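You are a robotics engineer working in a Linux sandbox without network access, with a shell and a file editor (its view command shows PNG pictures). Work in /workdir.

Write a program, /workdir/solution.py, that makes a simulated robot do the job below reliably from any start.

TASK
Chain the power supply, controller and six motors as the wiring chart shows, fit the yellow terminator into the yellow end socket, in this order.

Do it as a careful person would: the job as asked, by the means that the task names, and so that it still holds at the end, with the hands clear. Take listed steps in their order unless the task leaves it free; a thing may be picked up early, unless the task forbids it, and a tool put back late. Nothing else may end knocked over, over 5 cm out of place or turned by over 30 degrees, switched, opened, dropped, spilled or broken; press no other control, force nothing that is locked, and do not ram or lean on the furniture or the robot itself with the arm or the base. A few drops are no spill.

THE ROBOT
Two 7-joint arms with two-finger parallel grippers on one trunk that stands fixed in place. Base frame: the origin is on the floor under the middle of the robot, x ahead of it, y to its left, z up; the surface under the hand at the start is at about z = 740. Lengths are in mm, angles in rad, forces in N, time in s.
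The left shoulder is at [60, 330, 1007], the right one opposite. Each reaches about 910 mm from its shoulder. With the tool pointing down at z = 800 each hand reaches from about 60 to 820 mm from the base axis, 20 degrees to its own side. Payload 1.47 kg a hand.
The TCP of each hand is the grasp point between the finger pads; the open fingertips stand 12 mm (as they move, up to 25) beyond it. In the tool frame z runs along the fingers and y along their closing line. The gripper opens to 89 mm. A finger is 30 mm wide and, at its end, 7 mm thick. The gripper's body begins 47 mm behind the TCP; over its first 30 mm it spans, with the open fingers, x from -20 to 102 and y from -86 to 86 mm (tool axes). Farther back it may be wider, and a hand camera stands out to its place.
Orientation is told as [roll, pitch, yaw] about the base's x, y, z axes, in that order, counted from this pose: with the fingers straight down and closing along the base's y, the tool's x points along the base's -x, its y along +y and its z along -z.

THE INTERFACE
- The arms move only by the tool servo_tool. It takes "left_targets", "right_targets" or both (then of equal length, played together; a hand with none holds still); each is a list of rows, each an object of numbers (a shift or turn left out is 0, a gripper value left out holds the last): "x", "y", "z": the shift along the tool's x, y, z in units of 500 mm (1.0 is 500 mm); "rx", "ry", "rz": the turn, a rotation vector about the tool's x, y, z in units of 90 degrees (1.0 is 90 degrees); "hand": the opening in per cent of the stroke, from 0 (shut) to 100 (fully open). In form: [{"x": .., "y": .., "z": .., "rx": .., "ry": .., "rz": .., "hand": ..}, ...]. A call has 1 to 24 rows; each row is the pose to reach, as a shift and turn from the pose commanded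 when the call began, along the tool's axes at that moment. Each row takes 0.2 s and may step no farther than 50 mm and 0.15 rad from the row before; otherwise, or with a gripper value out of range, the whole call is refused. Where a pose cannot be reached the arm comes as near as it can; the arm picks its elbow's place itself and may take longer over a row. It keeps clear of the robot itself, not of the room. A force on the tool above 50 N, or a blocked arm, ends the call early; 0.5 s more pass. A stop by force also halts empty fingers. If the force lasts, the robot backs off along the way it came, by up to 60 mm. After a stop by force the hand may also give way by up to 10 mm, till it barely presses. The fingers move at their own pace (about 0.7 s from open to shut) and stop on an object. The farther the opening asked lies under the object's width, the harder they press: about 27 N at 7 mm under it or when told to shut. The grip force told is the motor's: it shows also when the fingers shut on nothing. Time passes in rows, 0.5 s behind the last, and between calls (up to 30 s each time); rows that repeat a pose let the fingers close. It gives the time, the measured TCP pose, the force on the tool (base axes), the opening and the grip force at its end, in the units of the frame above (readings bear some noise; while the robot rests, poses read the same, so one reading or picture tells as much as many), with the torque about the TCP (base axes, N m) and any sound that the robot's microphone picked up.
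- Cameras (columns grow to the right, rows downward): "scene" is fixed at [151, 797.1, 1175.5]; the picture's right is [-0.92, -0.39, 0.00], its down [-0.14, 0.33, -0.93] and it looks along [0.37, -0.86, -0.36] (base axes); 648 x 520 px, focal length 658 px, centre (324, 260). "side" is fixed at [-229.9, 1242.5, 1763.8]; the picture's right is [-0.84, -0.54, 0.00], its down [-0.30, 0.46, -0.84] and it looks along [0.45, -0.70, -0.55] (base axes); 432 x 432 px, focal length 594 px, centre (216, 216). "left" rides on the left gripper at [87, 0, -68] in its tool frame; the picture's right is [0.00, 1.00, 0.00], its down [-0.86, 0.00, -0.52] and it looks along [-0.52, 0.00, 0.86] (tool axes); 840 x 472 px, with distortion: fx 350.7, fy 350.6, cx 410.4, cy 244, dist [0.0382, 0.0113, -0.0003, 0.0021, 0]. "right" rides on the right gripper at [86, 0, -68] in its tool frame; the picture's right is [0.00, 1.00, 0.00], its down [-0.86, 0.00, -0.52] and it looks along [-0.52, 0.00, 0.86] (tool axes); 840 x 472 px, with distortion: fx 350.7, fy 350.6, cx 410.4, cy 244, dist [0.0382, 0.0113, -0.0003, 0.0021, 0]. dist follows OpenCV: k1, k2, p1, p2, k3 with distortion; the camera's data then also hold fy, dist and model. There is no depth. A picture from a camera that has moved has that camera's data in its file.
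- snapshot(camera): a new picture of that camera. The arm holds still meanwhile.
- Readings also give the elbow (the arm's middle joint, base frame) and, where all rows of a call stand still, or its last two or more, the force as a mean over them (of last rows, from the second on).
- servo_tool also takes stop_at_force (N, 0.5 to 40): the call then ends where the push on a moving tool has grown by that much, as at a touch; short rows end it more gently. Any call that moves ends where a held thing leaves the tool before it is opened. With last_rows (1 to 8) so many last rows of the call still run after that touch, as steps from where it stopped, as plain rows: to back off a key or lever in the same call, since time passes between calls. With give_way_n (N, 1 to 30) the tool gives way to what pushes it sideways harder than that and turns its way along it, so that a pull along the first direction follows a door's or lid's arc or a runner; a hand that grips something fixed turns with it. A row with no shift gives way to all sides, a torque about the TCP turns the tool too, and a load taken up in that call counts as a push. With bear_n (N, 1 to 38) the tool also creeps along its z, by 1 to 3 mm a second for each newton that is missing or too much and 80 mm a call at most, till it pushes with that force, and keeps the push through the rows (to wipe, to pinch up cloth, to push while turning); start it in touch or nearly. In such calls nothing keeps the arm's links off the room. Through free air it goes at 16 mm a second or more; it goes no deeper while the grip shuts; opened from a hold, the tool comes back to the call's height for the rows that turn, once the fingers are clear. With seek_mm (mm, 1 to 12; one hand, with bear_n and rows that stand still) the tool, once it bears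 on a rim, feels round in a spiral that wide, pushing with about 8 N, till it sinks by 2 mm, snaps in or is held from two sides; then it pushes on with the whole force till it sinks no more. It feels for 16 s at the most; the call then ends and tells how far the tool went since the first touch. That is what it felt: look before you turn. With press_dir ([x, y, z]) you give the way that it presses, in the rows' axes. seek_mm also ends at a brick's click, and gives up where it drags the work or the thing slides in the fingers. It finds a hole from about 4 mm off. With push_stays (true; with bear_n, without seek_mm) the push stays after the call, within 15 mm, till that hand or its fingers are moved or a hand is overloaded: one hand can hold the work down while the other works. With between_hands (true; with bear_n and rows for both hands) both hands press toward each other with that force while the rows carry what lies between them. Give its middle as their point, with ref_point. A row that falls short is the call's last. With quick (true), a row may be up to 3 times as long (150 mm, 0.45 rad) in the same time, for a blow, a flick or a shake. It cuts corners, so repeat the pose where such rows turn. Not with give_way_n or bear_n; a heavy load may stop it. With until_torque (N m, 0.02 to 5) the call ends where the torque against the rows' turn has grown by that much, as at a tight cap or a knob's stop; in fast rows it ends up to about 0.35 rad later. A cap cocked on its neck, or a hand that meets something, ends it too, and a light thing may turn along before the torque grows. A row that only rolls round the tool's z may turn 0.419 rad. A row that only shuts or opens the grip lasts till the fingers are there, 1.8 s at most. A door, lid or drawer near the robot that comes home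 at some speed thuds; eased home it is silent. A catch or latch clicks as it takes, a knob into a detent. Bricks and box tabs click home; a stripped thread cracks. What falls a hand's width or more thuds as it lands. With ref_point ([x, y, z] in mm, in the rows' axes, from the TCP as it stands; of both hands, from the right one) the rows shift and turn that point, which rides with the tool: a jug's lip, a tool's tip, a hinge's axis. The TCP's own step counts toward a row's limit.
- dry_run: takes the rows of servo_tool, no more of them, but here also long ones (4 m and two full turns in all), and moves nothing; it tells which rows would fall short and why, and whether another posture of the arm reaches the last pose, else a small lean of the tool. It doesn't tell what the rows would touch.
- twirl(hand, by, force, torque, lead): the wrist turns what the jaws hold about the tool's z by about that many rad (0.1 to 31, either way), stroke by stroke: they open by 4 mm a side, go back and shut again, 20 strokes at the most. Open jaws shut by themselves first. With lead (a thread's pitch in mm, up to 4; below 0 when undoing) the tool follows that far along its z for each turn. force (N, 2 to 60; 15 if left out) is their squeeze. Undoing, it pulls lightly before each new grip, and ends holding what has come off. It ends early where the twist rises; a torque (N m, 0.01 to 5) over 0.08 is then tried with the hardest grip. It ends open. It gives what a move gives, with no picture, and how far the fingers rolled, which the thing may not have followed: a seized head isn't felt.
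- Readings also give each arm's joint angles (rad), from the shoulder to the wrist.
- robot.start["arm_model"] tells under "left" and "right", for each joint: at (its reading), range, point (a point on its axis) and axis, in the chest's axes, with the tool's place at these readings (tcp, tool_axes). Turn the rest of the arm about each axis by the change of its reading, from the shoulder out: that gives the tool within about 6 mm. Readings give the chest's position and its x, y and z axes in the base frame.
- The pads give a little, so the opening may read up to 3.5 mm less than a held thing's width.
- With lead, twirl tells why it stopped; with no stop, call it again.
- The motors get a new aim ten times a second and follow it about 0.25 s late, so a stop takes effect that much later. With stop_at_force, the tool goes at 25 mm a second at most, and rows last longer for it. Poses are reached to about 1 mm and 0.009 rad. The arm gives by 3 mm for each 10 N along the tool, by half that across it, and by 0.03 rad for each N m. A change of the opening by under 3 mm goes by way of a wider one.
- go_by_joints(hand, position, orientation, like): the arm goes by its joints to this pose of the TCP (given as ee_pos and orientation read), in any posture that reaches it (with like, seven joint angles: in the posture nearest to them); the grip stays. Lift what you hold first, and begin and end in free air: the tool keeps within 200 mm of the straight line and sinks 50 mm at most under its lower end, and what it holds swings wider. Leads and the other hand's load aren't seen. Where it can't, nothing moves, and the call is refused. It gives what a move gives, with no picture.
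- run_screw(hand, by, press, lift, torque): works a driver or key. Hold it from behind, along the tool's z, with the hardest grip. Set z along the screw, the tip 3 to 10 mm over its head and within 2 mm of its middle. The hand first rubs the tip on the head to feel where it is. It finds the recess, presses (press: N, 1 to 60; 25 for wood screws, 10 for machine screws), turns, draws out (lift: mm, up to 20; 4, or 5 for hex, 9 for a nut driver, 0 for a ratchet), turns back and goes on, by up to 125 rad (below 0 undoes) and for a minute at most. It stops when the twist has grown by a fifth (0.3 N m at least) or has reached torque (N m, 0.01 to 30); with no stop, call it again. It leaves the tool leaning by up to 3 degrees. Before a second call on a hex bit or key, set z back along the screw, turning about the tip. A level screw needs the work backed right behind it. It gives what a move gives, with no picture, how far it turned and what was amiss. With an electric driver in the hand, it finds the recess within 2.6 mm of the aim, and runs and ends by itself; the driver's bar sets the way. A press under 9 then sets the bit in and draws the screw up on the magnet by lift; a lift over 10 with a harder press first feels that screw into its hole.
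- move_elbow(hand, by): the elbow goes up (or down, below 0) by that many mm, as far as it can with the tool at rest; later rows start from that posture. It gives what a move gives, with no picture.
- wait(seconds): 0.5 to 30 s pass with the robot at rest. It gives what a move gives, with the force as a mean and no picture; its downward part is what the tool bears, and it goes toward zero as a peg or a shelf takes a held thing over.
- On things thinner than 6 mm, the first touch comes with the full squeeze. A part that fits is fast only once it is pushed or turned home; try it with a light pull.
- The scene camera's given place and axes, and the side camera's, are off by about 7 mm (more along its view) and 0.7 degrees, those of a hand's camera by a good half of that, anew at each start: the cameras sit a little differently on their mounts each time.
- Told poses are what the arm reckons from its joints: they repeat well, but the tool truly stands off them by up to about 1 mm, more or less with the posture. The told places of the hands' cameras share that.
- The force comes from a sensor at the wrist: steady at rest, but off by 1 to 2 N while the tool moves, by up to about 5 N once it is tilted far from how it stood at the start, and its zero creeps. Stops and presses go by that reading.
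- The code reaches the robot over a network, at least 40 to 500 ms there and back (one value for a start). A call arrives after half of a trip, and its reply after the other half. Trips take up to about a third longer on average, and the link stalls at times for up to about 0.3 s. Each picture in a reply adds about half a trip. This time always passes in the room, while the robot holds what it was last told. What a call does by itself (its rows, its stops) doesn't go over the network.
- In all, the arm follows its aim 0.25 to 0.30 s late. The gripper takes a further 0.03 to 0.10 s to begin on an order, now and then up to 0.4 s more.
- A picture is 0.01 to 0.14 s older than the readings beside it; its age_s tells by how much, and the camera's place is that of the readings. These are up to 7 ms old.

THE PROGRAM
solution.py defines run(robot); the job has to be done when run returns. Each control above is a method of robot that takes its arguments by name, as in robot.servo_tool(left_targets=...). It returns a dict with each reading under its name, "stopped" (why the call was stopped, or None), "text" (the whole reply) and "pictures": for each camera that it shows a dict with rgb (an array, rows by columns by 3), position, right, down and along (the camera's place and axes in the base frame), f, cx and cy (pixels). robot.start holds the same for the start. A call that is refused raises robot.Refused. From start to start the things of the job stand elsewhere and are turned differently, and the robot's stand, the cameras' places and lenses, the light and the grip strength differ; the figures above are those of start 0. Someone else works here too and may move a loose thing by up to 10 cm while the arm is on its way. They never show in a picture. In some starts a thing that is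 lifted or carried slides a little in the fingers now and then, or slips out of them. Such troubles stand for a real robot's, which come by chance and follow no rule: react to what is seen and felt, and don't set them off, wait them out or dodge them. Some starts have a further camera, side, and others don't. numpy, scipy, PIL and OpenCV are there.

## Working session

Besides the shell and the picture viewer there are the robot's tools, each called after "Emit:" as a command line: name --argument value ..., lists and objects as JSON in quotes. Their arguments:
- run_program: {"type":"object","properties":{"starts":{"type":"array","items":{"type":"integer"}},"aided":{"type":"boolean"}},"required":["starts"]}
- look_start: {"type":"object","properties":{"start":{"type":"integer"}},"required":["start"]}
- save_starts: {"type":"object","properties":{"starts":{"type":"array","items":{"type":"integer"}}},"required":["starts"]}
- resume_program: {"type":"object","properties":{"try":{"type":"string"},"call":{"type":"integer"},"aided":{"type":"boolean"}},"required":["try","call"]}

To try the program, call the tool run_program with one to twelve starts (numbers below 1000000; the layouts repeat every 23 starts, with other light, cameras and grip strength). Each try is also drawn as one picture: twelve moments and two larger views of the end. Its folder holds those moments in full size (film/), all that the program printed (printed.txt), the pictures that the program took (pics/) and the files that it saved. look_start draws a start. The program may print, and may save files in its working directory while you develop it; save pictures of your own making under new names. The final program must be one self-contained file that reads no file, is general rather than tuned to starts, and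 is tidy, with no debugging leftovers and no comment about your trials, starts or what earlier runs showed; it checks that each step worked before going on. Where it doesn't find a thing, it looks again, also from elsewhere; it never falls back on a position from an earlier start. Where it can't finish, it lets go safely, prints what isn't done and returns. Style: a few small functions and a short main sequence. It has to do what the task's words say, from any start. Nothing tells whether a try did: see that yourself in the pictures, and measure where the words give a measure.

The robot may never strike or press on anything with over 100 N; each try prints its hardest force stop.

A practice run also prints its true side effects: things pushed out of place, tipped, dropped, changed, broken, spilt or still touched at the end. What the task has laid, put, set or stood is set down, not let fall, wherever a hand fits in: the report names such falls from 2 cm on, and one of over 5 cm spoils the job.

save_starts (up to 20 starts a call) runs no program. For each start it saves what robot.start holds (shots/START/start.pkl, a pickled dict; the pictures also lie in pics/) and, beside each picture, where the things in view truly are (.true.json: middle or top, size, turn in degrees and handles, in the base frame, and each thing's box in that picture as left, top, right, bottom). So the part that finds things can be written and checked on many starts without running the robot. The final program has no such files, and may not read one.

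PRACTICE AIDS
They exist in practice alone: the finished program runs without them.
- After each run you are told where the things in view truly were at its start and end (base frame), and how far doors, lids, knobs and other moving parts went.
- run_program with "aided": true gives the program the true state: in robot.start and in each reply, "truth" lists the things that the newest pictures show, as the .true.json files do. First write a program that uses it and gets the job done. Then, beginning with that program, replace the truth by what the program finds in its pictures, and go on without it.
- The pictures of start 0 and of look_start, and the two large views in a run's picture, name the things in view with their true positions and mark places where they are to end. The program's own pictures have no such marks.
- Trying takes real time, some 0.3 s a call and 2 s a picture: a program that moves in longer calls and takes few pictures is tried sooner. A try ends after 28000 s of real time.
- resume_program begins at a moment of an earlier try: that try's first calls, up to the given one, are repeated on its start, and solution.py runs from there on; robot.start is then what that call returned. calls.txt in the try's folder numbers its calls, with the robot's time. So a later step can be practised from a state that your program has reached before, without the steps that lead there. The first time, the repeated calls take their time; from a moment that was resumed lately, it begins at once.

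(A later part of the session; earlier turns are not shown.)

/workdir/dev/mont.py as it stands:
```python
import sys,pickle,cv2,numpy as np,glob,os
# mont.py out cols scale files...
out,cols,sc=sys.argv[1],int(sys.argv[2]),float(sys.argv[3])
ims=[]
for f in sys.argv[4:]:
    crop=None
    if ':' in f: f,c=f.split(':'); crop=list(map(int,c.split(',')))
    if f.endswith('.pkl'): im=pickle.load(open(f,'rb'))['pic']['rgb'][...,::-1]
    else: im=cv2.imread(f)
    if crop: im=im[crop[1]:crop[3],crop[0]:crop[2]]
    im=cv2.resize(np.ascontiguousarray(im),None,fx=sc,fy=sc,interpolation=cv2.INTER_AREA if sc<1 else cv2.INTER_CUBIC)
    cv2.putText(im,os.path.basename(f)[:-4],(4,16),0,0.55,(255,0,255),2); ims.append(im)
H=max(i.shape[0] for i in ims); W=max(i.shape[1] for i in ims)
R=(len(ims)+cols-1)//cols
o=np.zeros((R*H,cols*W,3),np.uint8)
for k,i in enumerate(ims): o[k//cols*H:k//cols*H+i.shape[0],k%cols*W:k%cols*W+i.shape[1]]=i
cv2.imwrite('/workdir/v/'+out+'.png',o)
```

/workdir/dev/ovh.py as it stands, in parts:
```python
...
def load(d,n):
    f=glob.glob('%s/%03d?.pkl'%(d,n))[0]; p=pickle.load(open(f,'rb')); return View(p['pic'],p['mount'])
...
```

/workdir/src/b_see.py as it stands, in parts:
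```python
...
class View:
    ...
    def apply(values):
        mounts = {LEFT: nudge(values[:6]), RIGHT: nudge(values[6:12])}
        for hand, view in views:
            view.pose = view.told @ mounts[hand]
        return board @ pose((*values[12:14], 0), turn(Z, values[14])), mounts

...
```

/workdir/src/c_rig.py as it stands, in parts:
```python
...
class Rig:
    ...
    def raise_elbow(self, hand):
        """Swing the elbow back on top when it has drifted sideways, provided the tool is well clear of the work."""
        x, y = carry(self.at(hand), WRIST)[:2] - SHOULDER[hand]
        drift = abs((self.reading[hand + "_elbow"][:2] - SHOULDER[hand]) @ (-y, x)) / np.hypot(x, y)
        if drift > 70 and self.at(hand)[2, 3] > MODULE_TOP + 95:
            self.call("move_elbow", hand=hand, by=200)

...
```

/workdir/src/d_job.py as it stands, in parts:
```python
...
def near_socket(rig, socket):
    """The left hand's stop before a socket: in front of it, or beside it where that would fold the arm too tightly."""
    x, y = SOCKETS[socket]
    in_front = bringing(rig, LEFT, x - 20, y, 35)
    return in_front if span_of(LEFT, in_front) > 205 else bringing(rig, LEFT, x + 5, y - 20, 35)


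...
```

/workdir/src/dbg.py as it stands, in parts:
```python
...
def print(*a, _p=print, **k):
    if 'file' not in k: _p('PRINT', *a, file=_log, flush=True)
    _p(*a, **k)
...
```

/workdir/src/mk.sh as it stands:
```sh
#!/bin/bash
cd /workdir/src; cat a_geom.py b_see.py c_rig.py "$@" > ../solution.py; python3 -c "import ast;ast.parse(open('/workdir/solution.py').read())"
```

Emit:
run_program --starts '[19,42,65,88,111,12,35,58]'

```text
start 19: the program ran to its end; ended at 233 s after 97 calls; force stops 0; side effects: none; picture: runs/035_start19/film.png
truly, at the start (base frame, mm): red lead middle [403.0, 491.0, 743.0]; red plug middle [298.0, 450.0, 746.0], turned -69.0 degrees; red plug middle [508.0, 532.0, 746.0], turned -69.0 degrees; blue lead middle [535.0, 435.0, 743.0]; blue plug middle [428.0, 407.0, 746.0], turned -75.0 degrees; blue plug middle [643.0, 463.0, 746.0], turned -75.0 degrees; blue lead middle [477.0, 391.0, 743.0]; blue plug middle [367.0, 369.0, 746.0], turned -79.0 degrees; blue plug middle [586.0, 411.0, 746.0], turned -79.0 degrees; blue lead middle [400.0, 340.0, 743.0]; blue plug middle [291.0, 364.0, 746.0], turned -102.0 degrees; blue plug middle [508.0, 316.0, 746.0], turned -102.0 degrees; blue lead middle [396.0, -155.0, 745.0]; blue plug middle [284.0, -150.0, 746.0], turned -94.0 degrees; blue plug middle [507.0, -153.0, 747.0], turned -85.0 degrees; blue lead middle [502.0, -174.0, 743.0]
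truly, at the end (base frame, mm): red lead middle [447.0, 250.0, 832.0]; red plug middle [396.0, 232.0, 793.0], turned -179.0 degrees; red plug middle [487.0, 231.0, 793.0], turned -179.0 degrees; blue lead middle [535.0, 435.0, 743.0]; blue plug middle [428.0, 407.0, 746.0], turned -75.0 degrees; blue plug middle [643.0, 463.0, 746.0], turned -75.0 degrees; blue lead middle [477.0, 391.0, 743.0]; blue plug middle [367.0, 369.0, 746.0], turned -79.0 degrees; blue plug middle [586.0, 411.0, 746.0], turned -79.0 degrees; blue lead middle [400.0, 340.0, 743.0]; blue plug middle [291.0, 364.0, 746.0], turned -102.0 degrees; blue plug middle [508.0, 316.0, 746.0], turned -102.0 degrees; blue lead middle [396.0, -155.0, 745.0]; blue plug middle [284.0, -150.0, 746.0], turned -94.0 degrees; blue plug middle [507.0, -153.0, 747.0], turned -85.0 degrees; blue lead middle [502.0, -174.0, 743.0]
['24V OUT', 'CTRL IN']

start 42: the program ran to its end; ended at 217 s after 96 calls; force stops 0; side effects: none; picture: runs/035_start42/film.png
truly, at the start (base frame, mm): red lead middle [403.0, 491.0, 743.0]; red plug middle [298.0, 450.0, 746.0], turned -69.0 degrees; red plug middle [508.0, 532.0, 746.0], turned -69.0 degrees; blue lead middle [535.0, 435.0, 743.0]; blue plug middle [428.0, 407.0, 746.0], turned -75.0 degrees; blue plug middle [643.0, 463.0, 746.0], turned -75.0 degrees; blue lead middle [477.0, 391.0, 743.0]; blue plug middle [367.0, 369.0, 746.0], turned -79.0 degrees; blue plug middle [586.0, 411.0, 746.0], turned -79.0 degrees; blue lead middle [400.0, 340.0, 743.0]; blue plug middle [291.0, 364.0, 746.0], turned -102.0 degrees; blue plug middle [508.0, 316.0, 746.0], turned -102.0 degrees; blue lead middle [396.0, -155.0, 745.0]; blue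 plug middle [284.0, -150.0, 746.0], turned -94.0 degrees; blue plug middle [507.0, -153.0, 747.0], turned -85.0 degrees; blue lead middle [502.0, -174.0, 743.0]
truly, at the end (base frame, mm): red lead middle [447.0, 250.0, 832.0]; red plug middle [396.0, 232.0, 793.0], turned -180.0 degrees; red plug middle [487.0, 231.0, 793.0], turned -179.0 degrees; blue lead middle [535.0, 435.0, 743.0]; blue plug middle [428.0, 407.0, 746.0], turned -75.0 degrees; blue plug middle [643.0, 463.0, 746.0], turned -75.0 degrees; blue lead middle [477.0, 391.0, 743.0]; blue plug middle [367.0, 369.0, 746.0], turned -79.0 degrees; blue plug middle [586.0, 411.0, 746.0], turned -79.0 degrees; blue lead middle [400.0, 340.0, 743.0]; blue plug middle [291.0, 364.0, 746.0], turned -102.0 degrees; blue plug middle [508.0, 316.0, 746.0], turned -102.0 degrees; blue lead middle [396.0, -155.0, 745.0]; blue plug middle [284.0, -150.0, 746.0], turned -94.0 degrees; blue plug middle [507.0, -153.0, 747.0], turned -85.0 degrees; blue lead middle [502.0, -174.0, 743.0]
['24V OUT', 'CTRL IN']

start 65: the program ran to its end; ended at 210 s after 97 calls; force stops 0; side effects: none; picture: runs/035_start65/film.png
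truly, at the start (base frame, mm): red lead middle [403.0, 491.0, 743.0]; red plug middle [298.0, 450.0, 746.0], turned -69.0 degrees; red plug middle [508.0, 532.0, 746.0], turned -69.0 degrees; blue lead middle [535.0, 435.0, 743.0]; blue plug middle [428.0, 407.0, 746.0], turned -75.0 degrees; blue plug middle [643.0, 463.0, 746.0], turned -75.0 degrees; blue lead middle [477.0, 391.0, 743.0]; blue plug middle [367.0, 369.0, 746.0], turned -79.0 degrees; blue plug middle [586.0, 411.0, 746.0], turned -79.0 degrees; blue lead middle [400.0, 340.0, 743.0]; blue plug middle [291.0, 364.0, 746.0], turned -102.0 degrees; blue plug middle [508.0, 316.0, 746.0], turned -102.0 degrees; blue lead middle [396.0, -155.0, 745.0]; blue plug middle [284.0, -150.0, 746.0], turned -94.0 degrees; blue plug middle [507.0, -153.0, 747.0], turned -85.0 degrees; blue lead middle [502.0, -174.0, 743.0]
truly, at the end (base frame, mm): red lead middle [447.0, 251.0, 833.0]; red plug middle [396.0, 232.0, 793.0], turned -179.0 degrees; red plug middle [487.0, 231.0, 793.0], turned -179.0 degrees; blue lead middle [535.0, 435.0, 743.0]; blue plug middle [428.0, 407.0, 746.0], turned -75.0 degrees; blue plug middle [643.0, 463.0, 746.0], turned -75.0 degrees; blue lead middle [477.0, 391.0, 743.0]; blue plug middle [367.0, 369.0, 746.0], turned -79.0 degrees; blue plug middle [586.0, 411.0, 746.0], turned -79.0 degrees; blue lead middle [400.0, 340.0, 743.0]; blue plug middle [291.0, 364.0, 746.0], turned -102.0 degrees; blue plug middle [508.0, 316.0, 746.0], turned -102.0 degrees; blue lead middle [396.0, -155.0, 745.0]; blue plug middle [284.0, -150.0, 746.0], turned -94.0 degrees; blue plug middle [507.0, -153.0, 747.0], turned -85.0 degrees; blue lead middle [502.0, -174.0, 743.0]
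['24V OUT', 'CTRL IN']

start 88: the program ran to its end; ended at 222 s after 104 calls; force stops 0; side effects: none; picture: runs/035_start88/film.png
truly, at the start (base frame, mm): red lead middle [403.0, 491.0, 743.0]; red plug middle [298.0, 450.0, 746.0], turned -69.0 degrees; red plug middle [508.0, 532.0, 746.0], turned -69.0 degrees; blue lead middle [535.0, 435.0, 743.0]; blue plug middle [428.0, 407.0, 746.0], turned -75.0 degrees; blue plug middle [643.0, 463.0, 746.0], turned -75.0 degrees; blue lead middle [477.0, 391.0, 743.0]; blue plug middle [367.0, 369.0, 746.0], turned -79.0 degrees; blue plug middle [586.0, 411.0, 746.0], turned -79.0 degrees; blue lead middle [400.0, 340.0, 743.0]; blue plug middle [291.0, 364.0, 746.0], turned -102.0 degrees; blue plug middle [508.0, 316.0, 746.0], turned -102.0 degrees; blue lead middle [396.0, -155.0, 745.0]; blue plug middle [284.0, -150.0, 746.0], turned -94.0 degrees; blue plug middle [507.0, -153.0, 747.0], turned -85.0 degrees; blue lead middle [502.0, -174.0, 743.0]
truly, at the end (base frame, mm): red lead middle [446.0, 250.0, 832.0]; red plug middle [396.0, 232.0, 793.0], turned -180.0 degrees; red plug middle [487.0, 231.0, 793.0], turned -179.0 degrees; blue lead middle [535.0, 435.0, 743.0]; blue plug middle [428.0, 407.0, 746.0], turned -75.0 degrees; blue plug middle [643.0, 463.0, 746.0], turned -75.0 degrees; blue lead middle [477.0, 391.0, 743.0]; blue plug middle [367.0, 369.0, 746.0], turned -79.0 degrees; blue plug middle [586.0, 411.0, 746.0], turned -79.0 degrees; blue lead middle [400.0, 340.0, 743.0]; blue plug middle [291.0, 364.0, 746.0], turned -102.0 degrees; blue plug middle [508.0, 316.0, 746.0], turned -102.0 degrees; blue lead middle [396.0, -155.0, 745.0]; blue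 plug middle [284.0, -150.0, 746.0], turned -94.0 degrees; blue plug middle [507.0, -153.0, 747.0], turned -85.0 degrees; blue lead middle [502.0, -174.0, 743.0]
['24V OUT', 'CTRL IN']

start 111: the program ran to its end; ended at 327 s after 151 calls; force stops 0; side effects: none; picture: runs/035_start111/film.png
truly, at the start (base frame, mm): red lead middle [403.0, 491.0, 743.0]; red plug middle [298.0, 450.0, 746.0], turned -69.0 degrees; red plug middle [508.0, 532.0, 746.0], turned -69.0 degrees; blue lead middle [535.0, 435.0, 743.0]; blue plug middle [428.0, 407.0, 746.0], turned -75.0 degrees; blue plug middle [643.0, 463.0, 746.0], turned -75.0 degrees; blue lead middle [477.0, 391.0, 743.0]; blue plug middle [367.0, 369.0, 746.0], turned -79.0 degrees; blue plug middle [586.0, 411.0, 746.0], turned -79.0 degrees; blue lead middle [400.0, 340.0, 743.0]; blue plug middle [291.0, 364.0, 746.0], turned -102.0 degrees; blue plug middle [508.0, 316.0, 746.0], turned -102.0 degrees; blue lead middle [396.0, -155.0, 745.0]; blue plug middle [284.0, -150.0, 746.0], turned -94.0 degrees; blue plug middle [507.0, -153.0, 747.0], turned -85.0 degrees; blue lead middle [502.0, -174.0, 743.0]
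truly, at the end (base frame, mm): red lead middle [448.0, 252.0, 829.0]; red plug middle [396.0, 232.0, 793.0], turned -180.0 degrees; red plug middle [487.0, 231.0, 793.0], turned -179.0 degrees; blue lead middle [535.0, 435.0, 743.0]; blue plug middle [428.0, 407.0, 746.0], turned -75.0 degrees; blue plug middle [643.0, 463.0, 746.0], turned -75.0 degrees; blue lead middle [477.0, 391.0, 743.0]; blue plug middle [367.0, 369.0, 746.0], turned -79.0 degrees; blue plug middle [586.0, 411.0, 746.0], turned -79.0 degrees; blue lead middle [400.0, 340.0, 743.0]; blue plug middle [291.0, 364.0, 746.0], turned -102.0 degrees; blue plug middle [508.0, 316.0, 746.0], turned -102.0 degrees; blue lead middle [396.0, -155.0, 745.0]; blue plug middle [284.0, -150.0, 746.0], turned -94.0 degrees; blue plug middle [507.0, -153.0, 747.0], turned -85.0 degrees; blue lead middle [502.0, -174.0, 743.0]
Setback in wire: a move fell short
Setback in wire: a move fell short
['24V OUT', 'CTRL IN']

start 12: the program ran to its end; ended at 215 s after 97 calls; force stops 0; side effects: none; picture: runs/035_start12/film.png
truly, at the start (base frame, mm): red lead middle [495.0, 408.0, 743.0]; red plug middle [383.0, 420.0, 746.0], turned -96.0 degrees; red plug middle [607.0, 395.0, 746.0], turned -96.0 degrees; blue lead middle [465.0, 355.0, 743.0]; blue plug middle [354.0, 370.0, 746.0], turned -98.0 degrees; blue plug middle [575.0, 339.0, 746.0], turned -98.0 degrees; blue lead middle [457.0, 305.0, 743.0]; blue plug middle [349.0, 329.0, 746.0], turned -102.0 degrees; blue plug middle [566.0, 281.0, 746.0], turned -102.0 degrees; blue lead middle [374.0, 300.0, 743.0]; blue plug middle [274.0, 349.0, 746.0], turned -116.0 degrees; blue plug middle [474.0, 251.0, 746.0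], turned -116.0 degrees; blue lead middle [384.0, -189.0, 743.0]; blue plug middle [272.0, -188.0, 746.0], turned -91.0 degrees; blue plug middle [495.0, -192.0, 746.0], turned -91.0 degrees; blue lead middle [352.0, -281.0, 743.0]
truly, at the end (base frame, mm): red lead middle [398.0, 201.0, 832.0]; red plug middle [346.0, 182.0, 793.0], turned -179.0 degrees; red plug middle [437.0, 181.0, 793.0], turned -179.0 degrees; blue lead middle [465.0, 355.0, 743.0]; blue plug middle [354.0, 370.0, 746.0], turned -98.0 degrees; blue plug middle [575.0, 339.0, 746.0], turned -98.0 degrees; blue lead middle [457.0, 305.0, 743.0]; blue plug middle [349.0, 329.0, 746.0], turned -102.0 degrees; blue plug middle [566.0, 281.0, 746.0], turned -102.0 degrees; blue lead middle [374.0, 300.0, 743.0]; blue plug middle [274.0, 349.0, 746.0], turned -116.0 degrees; blue plug middle [474.0, 251.0, 746.0], turned -116.0 degrees; blue lead middle [384.0, -189.0, 743.0]; blue plug middle [272.0, -188.0, 746.0], turned -91.0 degrees; blue plug middle [495.0, -192.0, 746.0], turned -91.0 degrees; blue lead middle [352.0, -281.0, 743.0]
['24V OUT', 'CTRL IN']

start 35: the program ran to its end; ended at 225 s after 98 calls; force stops 0; side effects: none; picture: runs/035_start35/film.png
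truly, at the start (base frame, mm): red lead middle [495.0, 408.0, 743.0]; red plug middle [383.0, 420.0, 746.0], turned -96.0 degrees; red plug middle [607.0, 395.0, 746.0], turned -96.0 degrees; blue lead middle [465.0, 355.0, 743.0]; blue plug middle [354.0, 370.0, 746.0], turned -98.0 degrees; blue plug middle [575.0, 339.0, 746.0], turned -98.0 degrees; blue lead middle [457.0, 305.0, 743.0]; blue plug middle [349.0, 329.0, 746.0], turned -102.0 degrees; blue plug middle [566.0, 281.0, 746.0], turned -102.0 degrees; blue lead middle [374.0, 300.0, 743.0]; blue plug middle [274.0, 349.0, 746.0], turned -116.0 degrees; blue plug middle [474.0, 251.0, 746.0], turned -116.0 degrees; blue lead middle [384.0, -189.0, 743.0]; blue plug middle [272.0, -188.0, 746.0], turned -91.0 degrees; blue plug middle [495.0, -192.0, 746.0], turned -91.0 degrees; blue lead middle [352.0, -281.0, 743.0]
truly, at the end (base frame, mm): red lead middle [397.0, 201.0, 833.0]; red plug middle [346.0, 182.0, 793.0], turned -179.0 degrees; red plug middle [437.0, 181.0, 793.0], turned -179.0 degrees; blue lead middle [465.0, 355.0, 743.0]; blue plug middle [354.0, 370.0, 746.0], turned -98.0 degrees; blue plug middle [575.0, 339.0, 746.0], turned -98.0 degrees; blue lead middle [457.0, 305.0, 743.0]; blue plug middle [349.0, 329.0, 746.0], turned -102.0 degrees; blue plug middle [566.0, 281.0, 746.0], turned -102.0 degrees; blue lead middle [374.0, 300.0, 743.0]; blue plug middle [274.0, 349.0, 746.0], turned -116.0 degrees; blue plug middle [474.0, 251.0, 746.0], turned -116.0 degrees; blue lead middle [384.0, -189.0, 743.0]; blue plug middle [272.0, -188.0, 746.0], turned -91.0 degrees; blue plug middle [495.0, -192.0, 746.0], turned -91.0 degrees; blue lead middle [352.0, -281.0, 743.0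]
['24V OUT', 'CTRL IN']

start 58: the program ran to its end; ended at 197 s after 96 calls; force stops 0; side effects: none; picture: runs/035_start58/film.png
truly, at the start (base frame, mm): red lead middle [495.0, 408.0, 743.0]; red plug middle [383.0, 420.0, 746.0], turned -96.0 degrees; red plug middle [607.0, 395.0, 746.0], turned -96.0 degrees; blue lead middle [465.0, 355.0, 743.0]; blue plug middle [354.0, 370.0, 746.0], turned -98.0 degrees; blue plug middle [575.0, 339.0, 746.0], turned -98.0 degrees; blue lead middle [457.0, 305.0, 743.0]; blue plug middle [349.0, 329.0, 746.0], turned -102.0 degrees; blue plug middle [566.0, 281.0, 746.0], turned -102.0 degrees; blue lead middle [374.0, 300.0, 743.0]; blue plug middle [274.0, 349.0, 746.0], turned -116.0 degrees; blue plug middle [474.0, 251.0, 746.0], turned -116.0 degrees; blue lead middle [384.0, -189.0, 743.0]; blue plug middle [272.0, -188.0, 746.0], turned -91.0 degrees; blue plug middle [495.0, -192.0, 746.0], turned -91.0 degrees; blue lead middle [352.0, -281.0, 743.0]
truly, at the end (base frame, mm): red lead middle [398.0, 201.0, 832.0]; red plug middle [346.0, 182.0, 793.0], turned 180.0 degrees; red plug middle [437.0, 181.0, 793.0], turned -179.0 degrees; blue lead middle [465.0, 355.0, 743.0]; blue plug middle [354.0, 370.0, 746.0], turned -98.0 degrees; blue plug middle [575.0, 339.0, 746.0], turned -98.0 degrees; blue lead middle [457.0, 305.0, 743.0]; blue plug middle [349.0, 329.0, 746.0], turned -102.0 degrees; blue plug middle [566.0, 281.0, 746.0], turned -102.0 degrees; blue lead middle [374.0, 300.0, 743.0]; blue plug middle [274.0, 349.0, 746.0], turned -116.0 degrees; blue plug middle [474.0, 251.0, 746.0], turned -116.0 degrees; blue lead middle [384.0, -189.0, 743.0];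 blue plug middle [272.0, -188.0, 746.0], turned -91.0 degrees; blue plug middle [495.0, -192.0, 746.0], turned -91.0 degrees; blue lead middle [352.0, -281.0, 743.0]
['24V OUT', 'CTRL IN']
```

```bash
cd /workdir; cp dev/solution_033.py solution.py; cd runs; grep -B4 -A8 '>> plug_in left red' 035_start111/log.txt | grep '^  #\|SEEK\|^held\|SETB' | head -16 | cut -c1-185; for s in 19 42 65 88 12 35 58; do echo == $s; grep -B1 -A5 '>> plug_in left red' 035_start$s/log.txt | grep '^  #\|^held' | cut -c1-100 | sed 's/ at \[.*\] yaw//'; done
```

```text
  #79 t169 servo r (488,122,907) w25.9 F0 q 0.5 0.4 0.3 1.9 1.0 0.6 1.5  
  #80 t172 servo r (488,51,1000) w25.9 F1 q 0.7 0.3 0.0 1.5 0.0 1.3 2.3  
  #81 t175 go_by r (400,-401,1080) w25.9 F1 q -0.1 -0.4 -0.1 2.1 -0.1 1.4 -0.1  
  #82 t177 servo l (387,212,852) w12.0 F1 q -0.7 -0.7 0.9 3.0 -1.3 -0.4 -1.5  
held left off [0.5 3.1 1.3] rot [5.7 0.4 0.3] red at [404.  212.8 830.1] yaw -0 tilt 3 match 91
  #84 t181 servo l (380,230,832) w12.0 F1 q -1.3 -2.0 1.4 2.9 -1.0 -1.6 -0.9  
  #85 t198 servo l (379,229,824) w12.0 F8 q -1.3 -2.0 1.4 2.9 -1.0 -1.6 -0.9  ["(row 3: the arm would meet the robot's body; short by 0.0 mm and 0.0 rad)"]
SEEK left [-0.8 -1.   5.1] 18s 
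  #86 t200 servo l (378,229,846) w12.0 F1 q -1.3 -1.9 1.3 2.9 -1.1 -1.5 -1.0  
held left off [0.7 4.  1. ] rot [6.4 1.2 0.5] red at [398. 230. 825.] yaw 0 tilt 1 match 90
  #89 t202 servo r (400,-400,1080) w25.9 F1 q -0.1 -0.4 -0.1 2.1 -0.1 1.4 -0.1  
  #90 t203 servo l (382,212,851) w12.0 F0 q -1.3 -1.8 1.3 2.9 -1.1 -1.5 -1.0  
held left off [0.9 5.8 2.2] rot [6.6 1.8 0.7] red at [404.1 211.9 829.1] yaw -1 tilt 1 match 93
  #92 t204 servo l (381,216,848) w12.0 F1 q -1.2 -1.8 1.3 2.9 -1.1 -1.4 -1.0  ["(row 2: the arm would meet the robot's body; short by 9.0 mm and 0.0 rad)"]
SETBACK a move fell short
  #93 t205 servo l (381,216,848) w23.6 F1 q -1.2 -1.8 1.3 2.9 -1.1 -1.4 -1.0  
== 19
  #83 t203 servo l (385,212,852) w12.0 F1 q 0.0 -0.4 0.2 2.9 -1.8 0.1 -1.1  
held left off [1.1 3.6 0.3] rot [ 4.6 -0.1  0.4] red -0 tilt 1 match 92
  #85 t206 servo l (378,232,829) w12.0 F0 q 0.2 -0.3 0.1 2.9 -2.2 0.2 -0.7  
  #86 t210 servo l (379,232,815) w12.0 F1 q 0.3 -0.3 0.0 2.9 -2.3 0.3 -0.5 stopped in row 4 (left ha
== 42
  #82 t190 servo l (386,212,853) w11.9 F1 q 0.2 -0.4 0.1 2.9 -1.7 0.1 -1.2  
held left off [1.  2.5 1.1] rot [ 2.8 -0.4  0.3] red -0 tilt 1 match 95
  #84 t193 servo l (381,231,832) w11.9 F1 q 0.2 -0.3 -0.0 2.9 -2.1 0.2 -0.9  
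  #85 t196 servo l (382,232,816) w11.9 F1 q 0.3 -0.2 -0.1 2.9 -2.3 0.2 -0.7 stopped in row 4 (left h
== 65
  #83 t183 servo l (389,213,854) w12.0 F2 q 0.0 -0.4 0.2 2.9 -1.7 0.1 -1.3  
held left off [0.  1.3 1.3] rot [3.3 0.3 0. ] red -0 tilt 2 match 85
  #85 t185 servo l (383,231,832) w12.0 F3 q 0.2 -0.3 0.0 2.9 -2.2 0.1 -0.8  
  #86 t189 servo l (383,232,817) w12.0 F3 q 0.3 -0.2 -0.0 2.9 -2.3 0.2 -0.6 stopped in row 4 (left h
== 88
  #89 t198 servo l (386,212,852) w12.0 F1 q 0.3 -0.4 -0.1 2.9 -1.7 0.2 -1.2  
held left off [0.5 2.8 0.4] rot [ 3.3 -0.2  0.1] red 0 tilt 1 match 95
  #91 t199 servo l (379,233,830) w12.0 F1 q 0.4 -0.3 -0.2 2.9 -2.1 0.2 -0.9  
  #92 t202 servo l (380,232,816) w12.0 F2 q 0.5 -0.3 -0.3 2.9 -2.3 0.3 -0.7 stopped in row 4 (left h
== 12
  #83 t188 servo l (338,162,852) w12.2 F1 q 0.6 -0.5 -0.0 3.0 -1.4 0.4 -1.3  
held left off [ 0.2  0.8 -0.6] rot [ 2.2 -0.3  0.1] red -0 tilt 0 match 8
  #85 t190 servo l (333,181,829) w12.2 F1 q 0.6 -0.4 -0.0 3.0 -1.6 0.3 -1.1  
  #86 t194 servo l (332,182,815) w12.2 F1 q 0.6 -0.4 -0.0 3.0 -1.8 0.4 -0.9 stopped in row 4 (left h
== 35
  #83 t195 servo l (336,162,853) w12.0 F0 q 0.3 -0.5 0.3 3.0 -1.2 0.2 -1.4  
held left off [1.1 1.4 1. ] rot [ 3.5 -0.1  0.4] red 0 tilt 1 match 85
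  #85 t197 servo l (331,181,831) w12.0 F1 q 0.1 -0.5 0.4 3.0 -1.6 0.1 -1.0  
  #86 t201 servo l (332,181,816) w12.0 F1 q 0.2 -0.4 0.4 3.0 -1.9 0.2 -0.7 stopped in row 4 (left ha
== 58
  #82 t172 servo l (338,163,853) w12.1 F0 q 0.5 -0.5 0.1 3.0 -1.3 0.3 -1.4  
held left off [-0.6  2.1  1.2] rot [ 1.6 -0.1 -0.3] red 0 tilt 0 match 90
  #84 t174 servo l (332,182,832) w12.1 F0 q 0.4 -0.5 0.1 3.0 -1.6 0.2 -1.2  
  #85 t178 servo l (333,182,817) w12.1 F1 q 0.4 -0.4 0.1 3.0 -1.8 0.3 -0.9 stopped in row 4 (left ha
```

```bash
cd /workdir/runs; for r in 035_start{111,19,42,65,88,12,35} 034_start{65,88,111} 026_start42; do echo -n "$r: "; awk '/>> bring_to_sockets/{f=1} f&&/^  #/&&/ l \(/{match($0,/ l \([^)]*\) w[0-9.]* F[0-9]* q [-0-9. ]*/); s=substr($0,RSTART+3,RLENGTH-3); sub(/ w.* q/,"",s); printf "%s %s| ", substr($3,1,1), s} />> plug_in left/{if(f){print "";exit}}' $r/log.txt; done
```

```text
035_start111: s (292,35,918) 0.8 -0.4 0.3 2.7 -0.8 0.7 -1.4 | s (267,-14,995) 1.0 -0.3 0.1 2.3 -0.1 1.1 -2.1 | s (349,173,944) 0.8 -0.5 -0.3 2.6 -0.2 1.0 -2.5 | s (347,207,840) 0.7 -0.4 -0.4 2.8 -0.3 0.6 -2.5 | s (387,212,852) -0.7 -0.7 0.9 3.0 -1.3 -0.4 -1.5  | 
035_start19: s (290,34,917) 1.1 -0.4 0.1 2.7 -0.9 0.8 -1.3 | s (267,-15,995) 1.3 -0.3 -0.2 2.3 -0.1 1.1 -2.0 | s (346,173,944) 1.0 -0.6 -0.5 2.6 -0.4 1.0 -2.3 | m (346,173,944) 0.9 -0.6 -0.3 2.6 -0.3 1.0 -2.4  | s (346,208,841) 0.8 -0.4 -0.5 2.8 -0.4 0.6 -2.5 | s (385,212,852) 0.0 -0.4 0.2 2.9 -1.8 0.1 -1.1  | 
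035_start42: s (291,34,918) 0.9 -0.4 0.2 2.7 -0.8 0.7 -1.4 | s (267,-15,995) 1.1 -0.3 -0.0 2.3 -0.1 1.1 -2.0 | s (347,173,946) 0.9 -0.6 -0.4 2.6 -0.3 1.0 -2.4 | s (346,208,840) 0.9 -0.4 -0.5 2.8 -0.4 0.6 -2.4 | s (386,212,853) 0.2 -0.4 0.1 2.9 -1.7 0.1 -1.2  | 
035_start65: s (294,35,918) 1.0 -0.4 0.1 2.7 -0.9 0.7 -1.4 | s (268,-15,995) 1.2 -0.3 -0.1 2.3 -0.1 1.1 -2.0 | s (348,173,946) 1.0 -0.6 -0.4 2.6 -0.3 1.0 -2.4 | m (348,173,946) 0.8 -0.6 -0.3 2.6 -0.2 1.0 -2.4  | s (349,207,840) 0.8 -0.4 -0.4 2.8 -0.3 0.6 -2.5 | s (389,213,854) 0.0 -0.4 0.2 2.9 -1.7 0.1 -1.3  | 
035_start88: s (290,34,918) 1.1 -0.4 0.0 2.7 -0.9 0.8 -1.3 | s (267,-14,994) 1.3 -0.3 -0.2 2.3 -0.2 1.1 -2.0 | s (346,173,945) 1.1 -0.6 -0.5 2.6 -0.4 1.1 -2.3 | m (346,173,945) 1.0 -0.6 -0.4 2.6 -0.3 1.0 -2.3  | s (347,208,840) 0.9 -0.4 -0.6 2.8 -0.4 0.7 -2.4 | s (386,212,852) 0.3 -0.4 -0.1 2.9 -1.7 0.2 -1.2  | 
035_start12: s (242,35,917) 1.5 -0.5 -0.1 2.7 -0.9 0.9 -1.2 | s (217,-14,995) 1.7 -0.4 -0.4 2.3 -0.3 1.2 -1.8 | s (297,121,945) 1.4 -0.7 -0.6 2.6 -0.5 1.1 -2.0 | m (297,122,945) 1.2 -0.6 -0.4 2.6 -0.3 1.1 -2.1  | s (296,157,840) 1.1 -0.5 -0.5 2.9 -0.5 0.7 -2.1 | s (338,162,852) 0.6 -0.5 -0.0 3.0 -1.4 0.4 -1.3  | 
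035_start35: s (241,34,918) 1.0 -0.5 0.3 2.7 -0.7 0.8 -1.3 | s (217,-15,995) 1.2 -0.3 0.0 2.3 -0.1 1.1 -1.9 | s (296,123,945) 1.0 -0.6 -0.2 2.6 -0.2 1.0 -2.2 | s (296,157,840) 0.9 -0.5 -0.3 2.9 -0.3 0.7 -2.2 | s (336,162,853) 0.3 -0.5 0.3 3.0 -1.2 0.2 -1.4  | 
034_start65: s (293,34,919) 1.0 -0.4 0.1 2.7 -0.9 0.7 -1.4 | s (268,-15,995) 1.2 -0.3 -0.1 2.3 -0.1 1.1 -2.0 | s (348,172,945) 1.0 -0.6 -0.4 2.6 -0.3 1.0 -2.3 | m (348,172,945) 0.8 -0.6 -0.3 2.6 -0.2 1.0 -2.4  | s (348,208,840) 0.8 -0.4 -0.4 2.8 -0.3 0.6 -2.5 | s (362,233,854) -0.2 -0.6 0.4 3.1 -1.3 -0.1 -1.7  | 
034_start88: s (290,35,918) 0.8 -0.4 0.3 2.7 -0.8 0.7 -1.4 | s (266,-15,994) 1.0 -0.3 0.0 2.3 -0.1 1.1 -2.0 | s (348,173,945) 0.8 -0.6 -0.3 2.6 -0.2 1.0 -2.4 | s (346,208,840) 0.8 -0.4 -0.4 2.8 -0.3 0.6 -2.5 | s (361,232,853) -0.3 -0.6 0.5 3.1 -1.1 -0.2 -1.8  | 
034_start111: s (292,35,917) 1.0 -0.4 0.2 2.7 -0.9 0.7 -1.4 | s (268,-15,995) 1.1 -0.3 -0.1 2.3 -0.1 1.1 -2.0 | s (347,173,945) 0.9 -0.6 -0.4 2.6 -0.3 1.0 -2.4 | s (348,207,840) 0.9 -0.4 -0.5 2.8 -0.4 0.6 -2.4 | s (363,233,852) 0.1 -0.5 0.0 3.0 -1.7 0.1 -1.3  | 
026_start42: s (290,34,918) 0.9 -0.4 0.2 2.7 -0.8 0.7 -1.4 | s (266,-14,995) 1.1 -0.3 -0.0 2.3 -0.1 1.1 -2.0 | s (347,173,945) 0.9 -0.6 -0.4 2.6 -0.3 1.0 -2.4 | s (347,208,840) 0.9 -0.4 -0.5 2.8 -0.4 0.6 -2.4 | s (360,232,853) 0.1 -0.5 0.1 3.0 -1.6 0.1 -1.4  | 
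```

```bash
cd /workdir; python3 - <<'E'
import pickle,glob,numpy as np
from scipy.spatial.transform import Rotation as R
st=pickle.load(open(sorted(glob.glob('shots/*/start.pkl'))[0],'rb'))
m=st['arm_model']['left']; J=m['joints'] if isinstance(m,dict) and 'joints' in m else m
print(type(m), list(m)[:8] if isinstance(m,dict) else len(m))
ch=np.array(st['chest position']); el=np.array(st['left_elbow'])-ch
def fk(q,p,upto):
    p=np.array(p,float)
    for j,a in reversed(list(zip(J,q))[:upto]):
        p=R.from_rotvec((a-j['at'])*np.array(j['axis'])).apply(p-j['point'])+j['point']
    return p+ch
for q,t in (((-0.7,-0.7,0.9),(387,212)),((-0.3,-0.6,0.5),(361,232)),((0,-0.4,0.2),(385,212)),((0.3,-0.4,-0.1),(386,212)),((0.6,-0.5,0),(338,162)),((0.3,-0.5,0.3),(336,162)),((0.7,-0.4,-0.4),(347+120,207)),((1.1,-0.5,-0.5),(296+120,157))):
    e=fk(q,el,3); x,y=t[0]-142-60,t[1]-330
    print(q,e.round(),'drift %.0f'%((e[:2]-(60,330))@(-y,x)/np.hypot(x,y)))
E
```

```text
<class 'dict'> ['at', 'range', 'point', 'axis', 'slides', 'tcp', 'tool_axes']Traceback (most recent call last):
  File "<stdin>", line 13, in <module>
  File "<stdin>", line 10, in fk
TypeError: string indices must be integers, not 'str'
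```

```bash
cd /workdir; python3 - <<'E'
import pickle,glob,numpy as np
from scipy.spatial.transform import Rotation as R
st=pickle.load(open(sorted(glob.glob('shots/*/start.pkl'))[0],'rb'))
m=st['arm_model']['left']
J=[dict(at=a,axis=np.array(x),point=np.array(p)) for a,x,p in zip(m['at'],m['axis'],m['point'])]
ch=np.array(st['chest position']); el=np.array(st['left_elbow'])-ch
def fk(q,p,upto):
    p=np.array(p,float)
    for j,a in reversed(list(zip(J,q))[:upto]):
        p=R.from_rotvec((a-j['at'])*j['axis']).apply(p-j['point'])+j['point']
    return p+ch
for q,t in (((-0.7,-0.7,0.9),(387,212)),((-0.3,-0.6,0.5),(361,232)),((0,-0.4,0.2),(385,212)),((0.3,-0.4,-0.1),(386,212)),((0.6,-0.5,0),(338,162)),((0.3,-0.5,0.3),(336,162)),((0.7,-0.4,-0.4),(347+120,207)),((1.1,-0.5,-0.5),(296+120,157))):
    e=fk(q,el,3); x,y=t[0]-142-60,t[1]-330
    print(q,e.round(),'drift %.0f'%((e[:2]-(60,330))@(-y,x)/np.hypot(x,y)))
E
```

```text
(-0.7, -0.7, 0.9) [ -39.  193. 1252.] drift -169
(-0.3, -0.6, 0.5) [ -55.  268. 1275.] drift -113
(0, -0.4, 0.2) [  -7.  320. 1297.] drift -45
(0.3, -0.4, -0.1) [  -2.  355. 1297.] drift -13
(0.6, -0.5, 0) [ -18.  383. 1289.] drift -27
(0.3, -0.5, 0.3) [ -37.  344. 1288.] drift -67
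(0.7, -0.4, -0.4) [  20.  390. 1296.] drift 38
(1.1, -0.5, -0.5) [  37.  431. 1286.] drift 64
```

```bash
cd /workdir; sed -i 's/self.at(hand)\[2, 3\] > MODULE_TOP + 95/self.at(hand)[2, 3] > MODULE_TOP + 60/' src/c_rig.py; grep -n 'MODULE_TOP + 60' src/c_rig.py; F=""; for r in 035_start12 035_start58 035_start65 034_start65; do p=$(grep -A1 '>> plug_in left red' runs/$r/log.txt | grep pic | head -1 | awk '{print $2}'); F="$F runs/$r/$p.pkl:290,130,530,400"; grep -A2 '>> plug_in left red' runs/$r/log.txt | grep '^held' | head -1; done; python3 dev/mont.py h 4 1.4 $F
```

```text
90:        if drift > 70 and self.at(hand)[2, 3] > MODULE_TOP + 60:
held left off [ 0.2  0.8 -0.6] rot [ 2.2 -0.3  0.1] red at [351.5 162.2 831.2] yaw -0 tilt 0 match 88
held left off [-0.6  2.1  1.2] rot [ 1.6 -0.1 -0.3] red at [353.5 162.8 830.7] yaw 0 tilt 0 match 90
held left off [0.  1.3 1.3] rot [3.3 0.3 0. ] red at [403.8 213.3 831.4] yaw -0 tilt 2 match 85
held left off [-0.   2.4  1.6] rot [ 2.2 -0.5 -0.1] red at [378.  233.1 831.2] yaw 0 tilt 0 match 93
```

View /workdir/v/h.png

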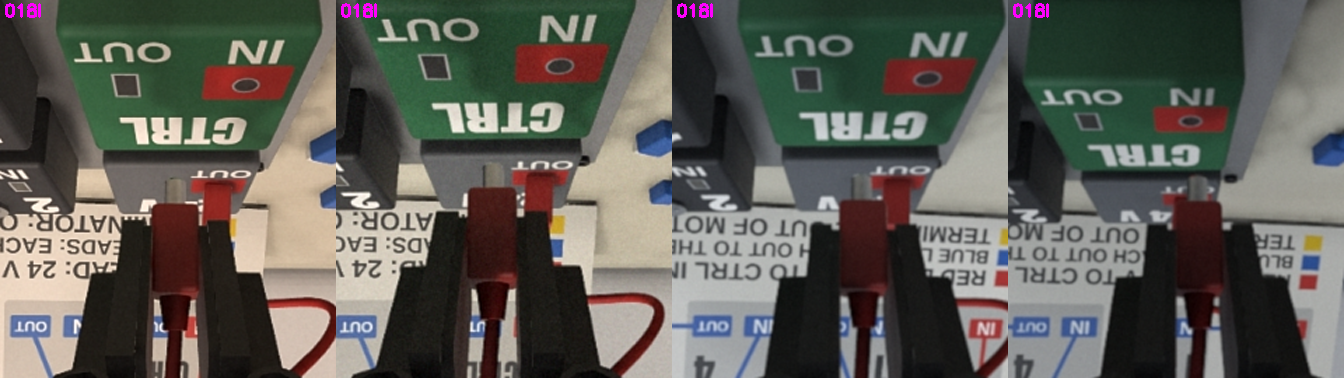

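```bash
cd /workdir/src; sed -i 's/bringing(rig, LEFT, x + 5, y - 20, 35)/bringing(rig, LEFT, x + 5, y - 25, 35)/' d_job.py; sed -i 's/provided the tool is well clear of the work/provided the tool is clear of the work/' c_rig.py; ./mk.sh d_job.py; cd ..; cp solution.py dev/solution_036.py; diff dev/solution_033.py solution.py; grep -c 'open(\|pickle\|truth\|log(' solution.py
```

```text
113a114,118
> def span_of(hand, tool):
>     """How far the wrist is from the shoulder at that pose of the tool."""
>     return np.linalg.norm(carry(tool, WRIST) - (*SHOULDER[hand], SHOULDER_HEIGHT))
> 
> 
478c483
<         """Swing the elbow back on top when it has drifted sideways, provided the tool is well clear of the work."""
---
>         """Swing the elbow back on top when it has drifted sideways, provided the tool is clear of the work."""
481c486
<         if drift > 70 and self.at(hand)[2, 3] > MODULE_TOP + 95:
---
>         if drift > 70 and self.at(hand)[2, 3] > MODULE_TOP + 60:
528a534,540
> def near_socket(rig, socket):
>     """The left hand's stop before a socket: in front of it, or beside it where that would fold the arm too tightly."""
>     x, y = SOCKETS[socket]
>     in_front = bringing(rig, LEFT, x - 20, y, 35)
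>     return in_front if span_of(LEFT, in_front) > 205 else bringing(rig, LEFT, x + 5, y - 25, 35)
> 
> 
607,608c619
<     span = np.linalg.norm(wrist - (*SHOULDER[hand], SHOULDER_HEIGHT))
<     holder_span = np.linalg.norm(carry(holder_poses[0], WRIST) - (*SHOULDER[OTHER[hand]], SHOULDER_HEIGHT))
---
>     span, holder_span = span_of(hand, grasp), span_of(OTHER[hand], holder_poses[0])
894,895c905
<     x, y = SOCKETS[link.second]
<     rig.move({LEFT: bringing(rig, LEFT, x - 20, y, 35)})
---
>     rig.move({LEFT: near_socket(rig, link.second)})
0
```

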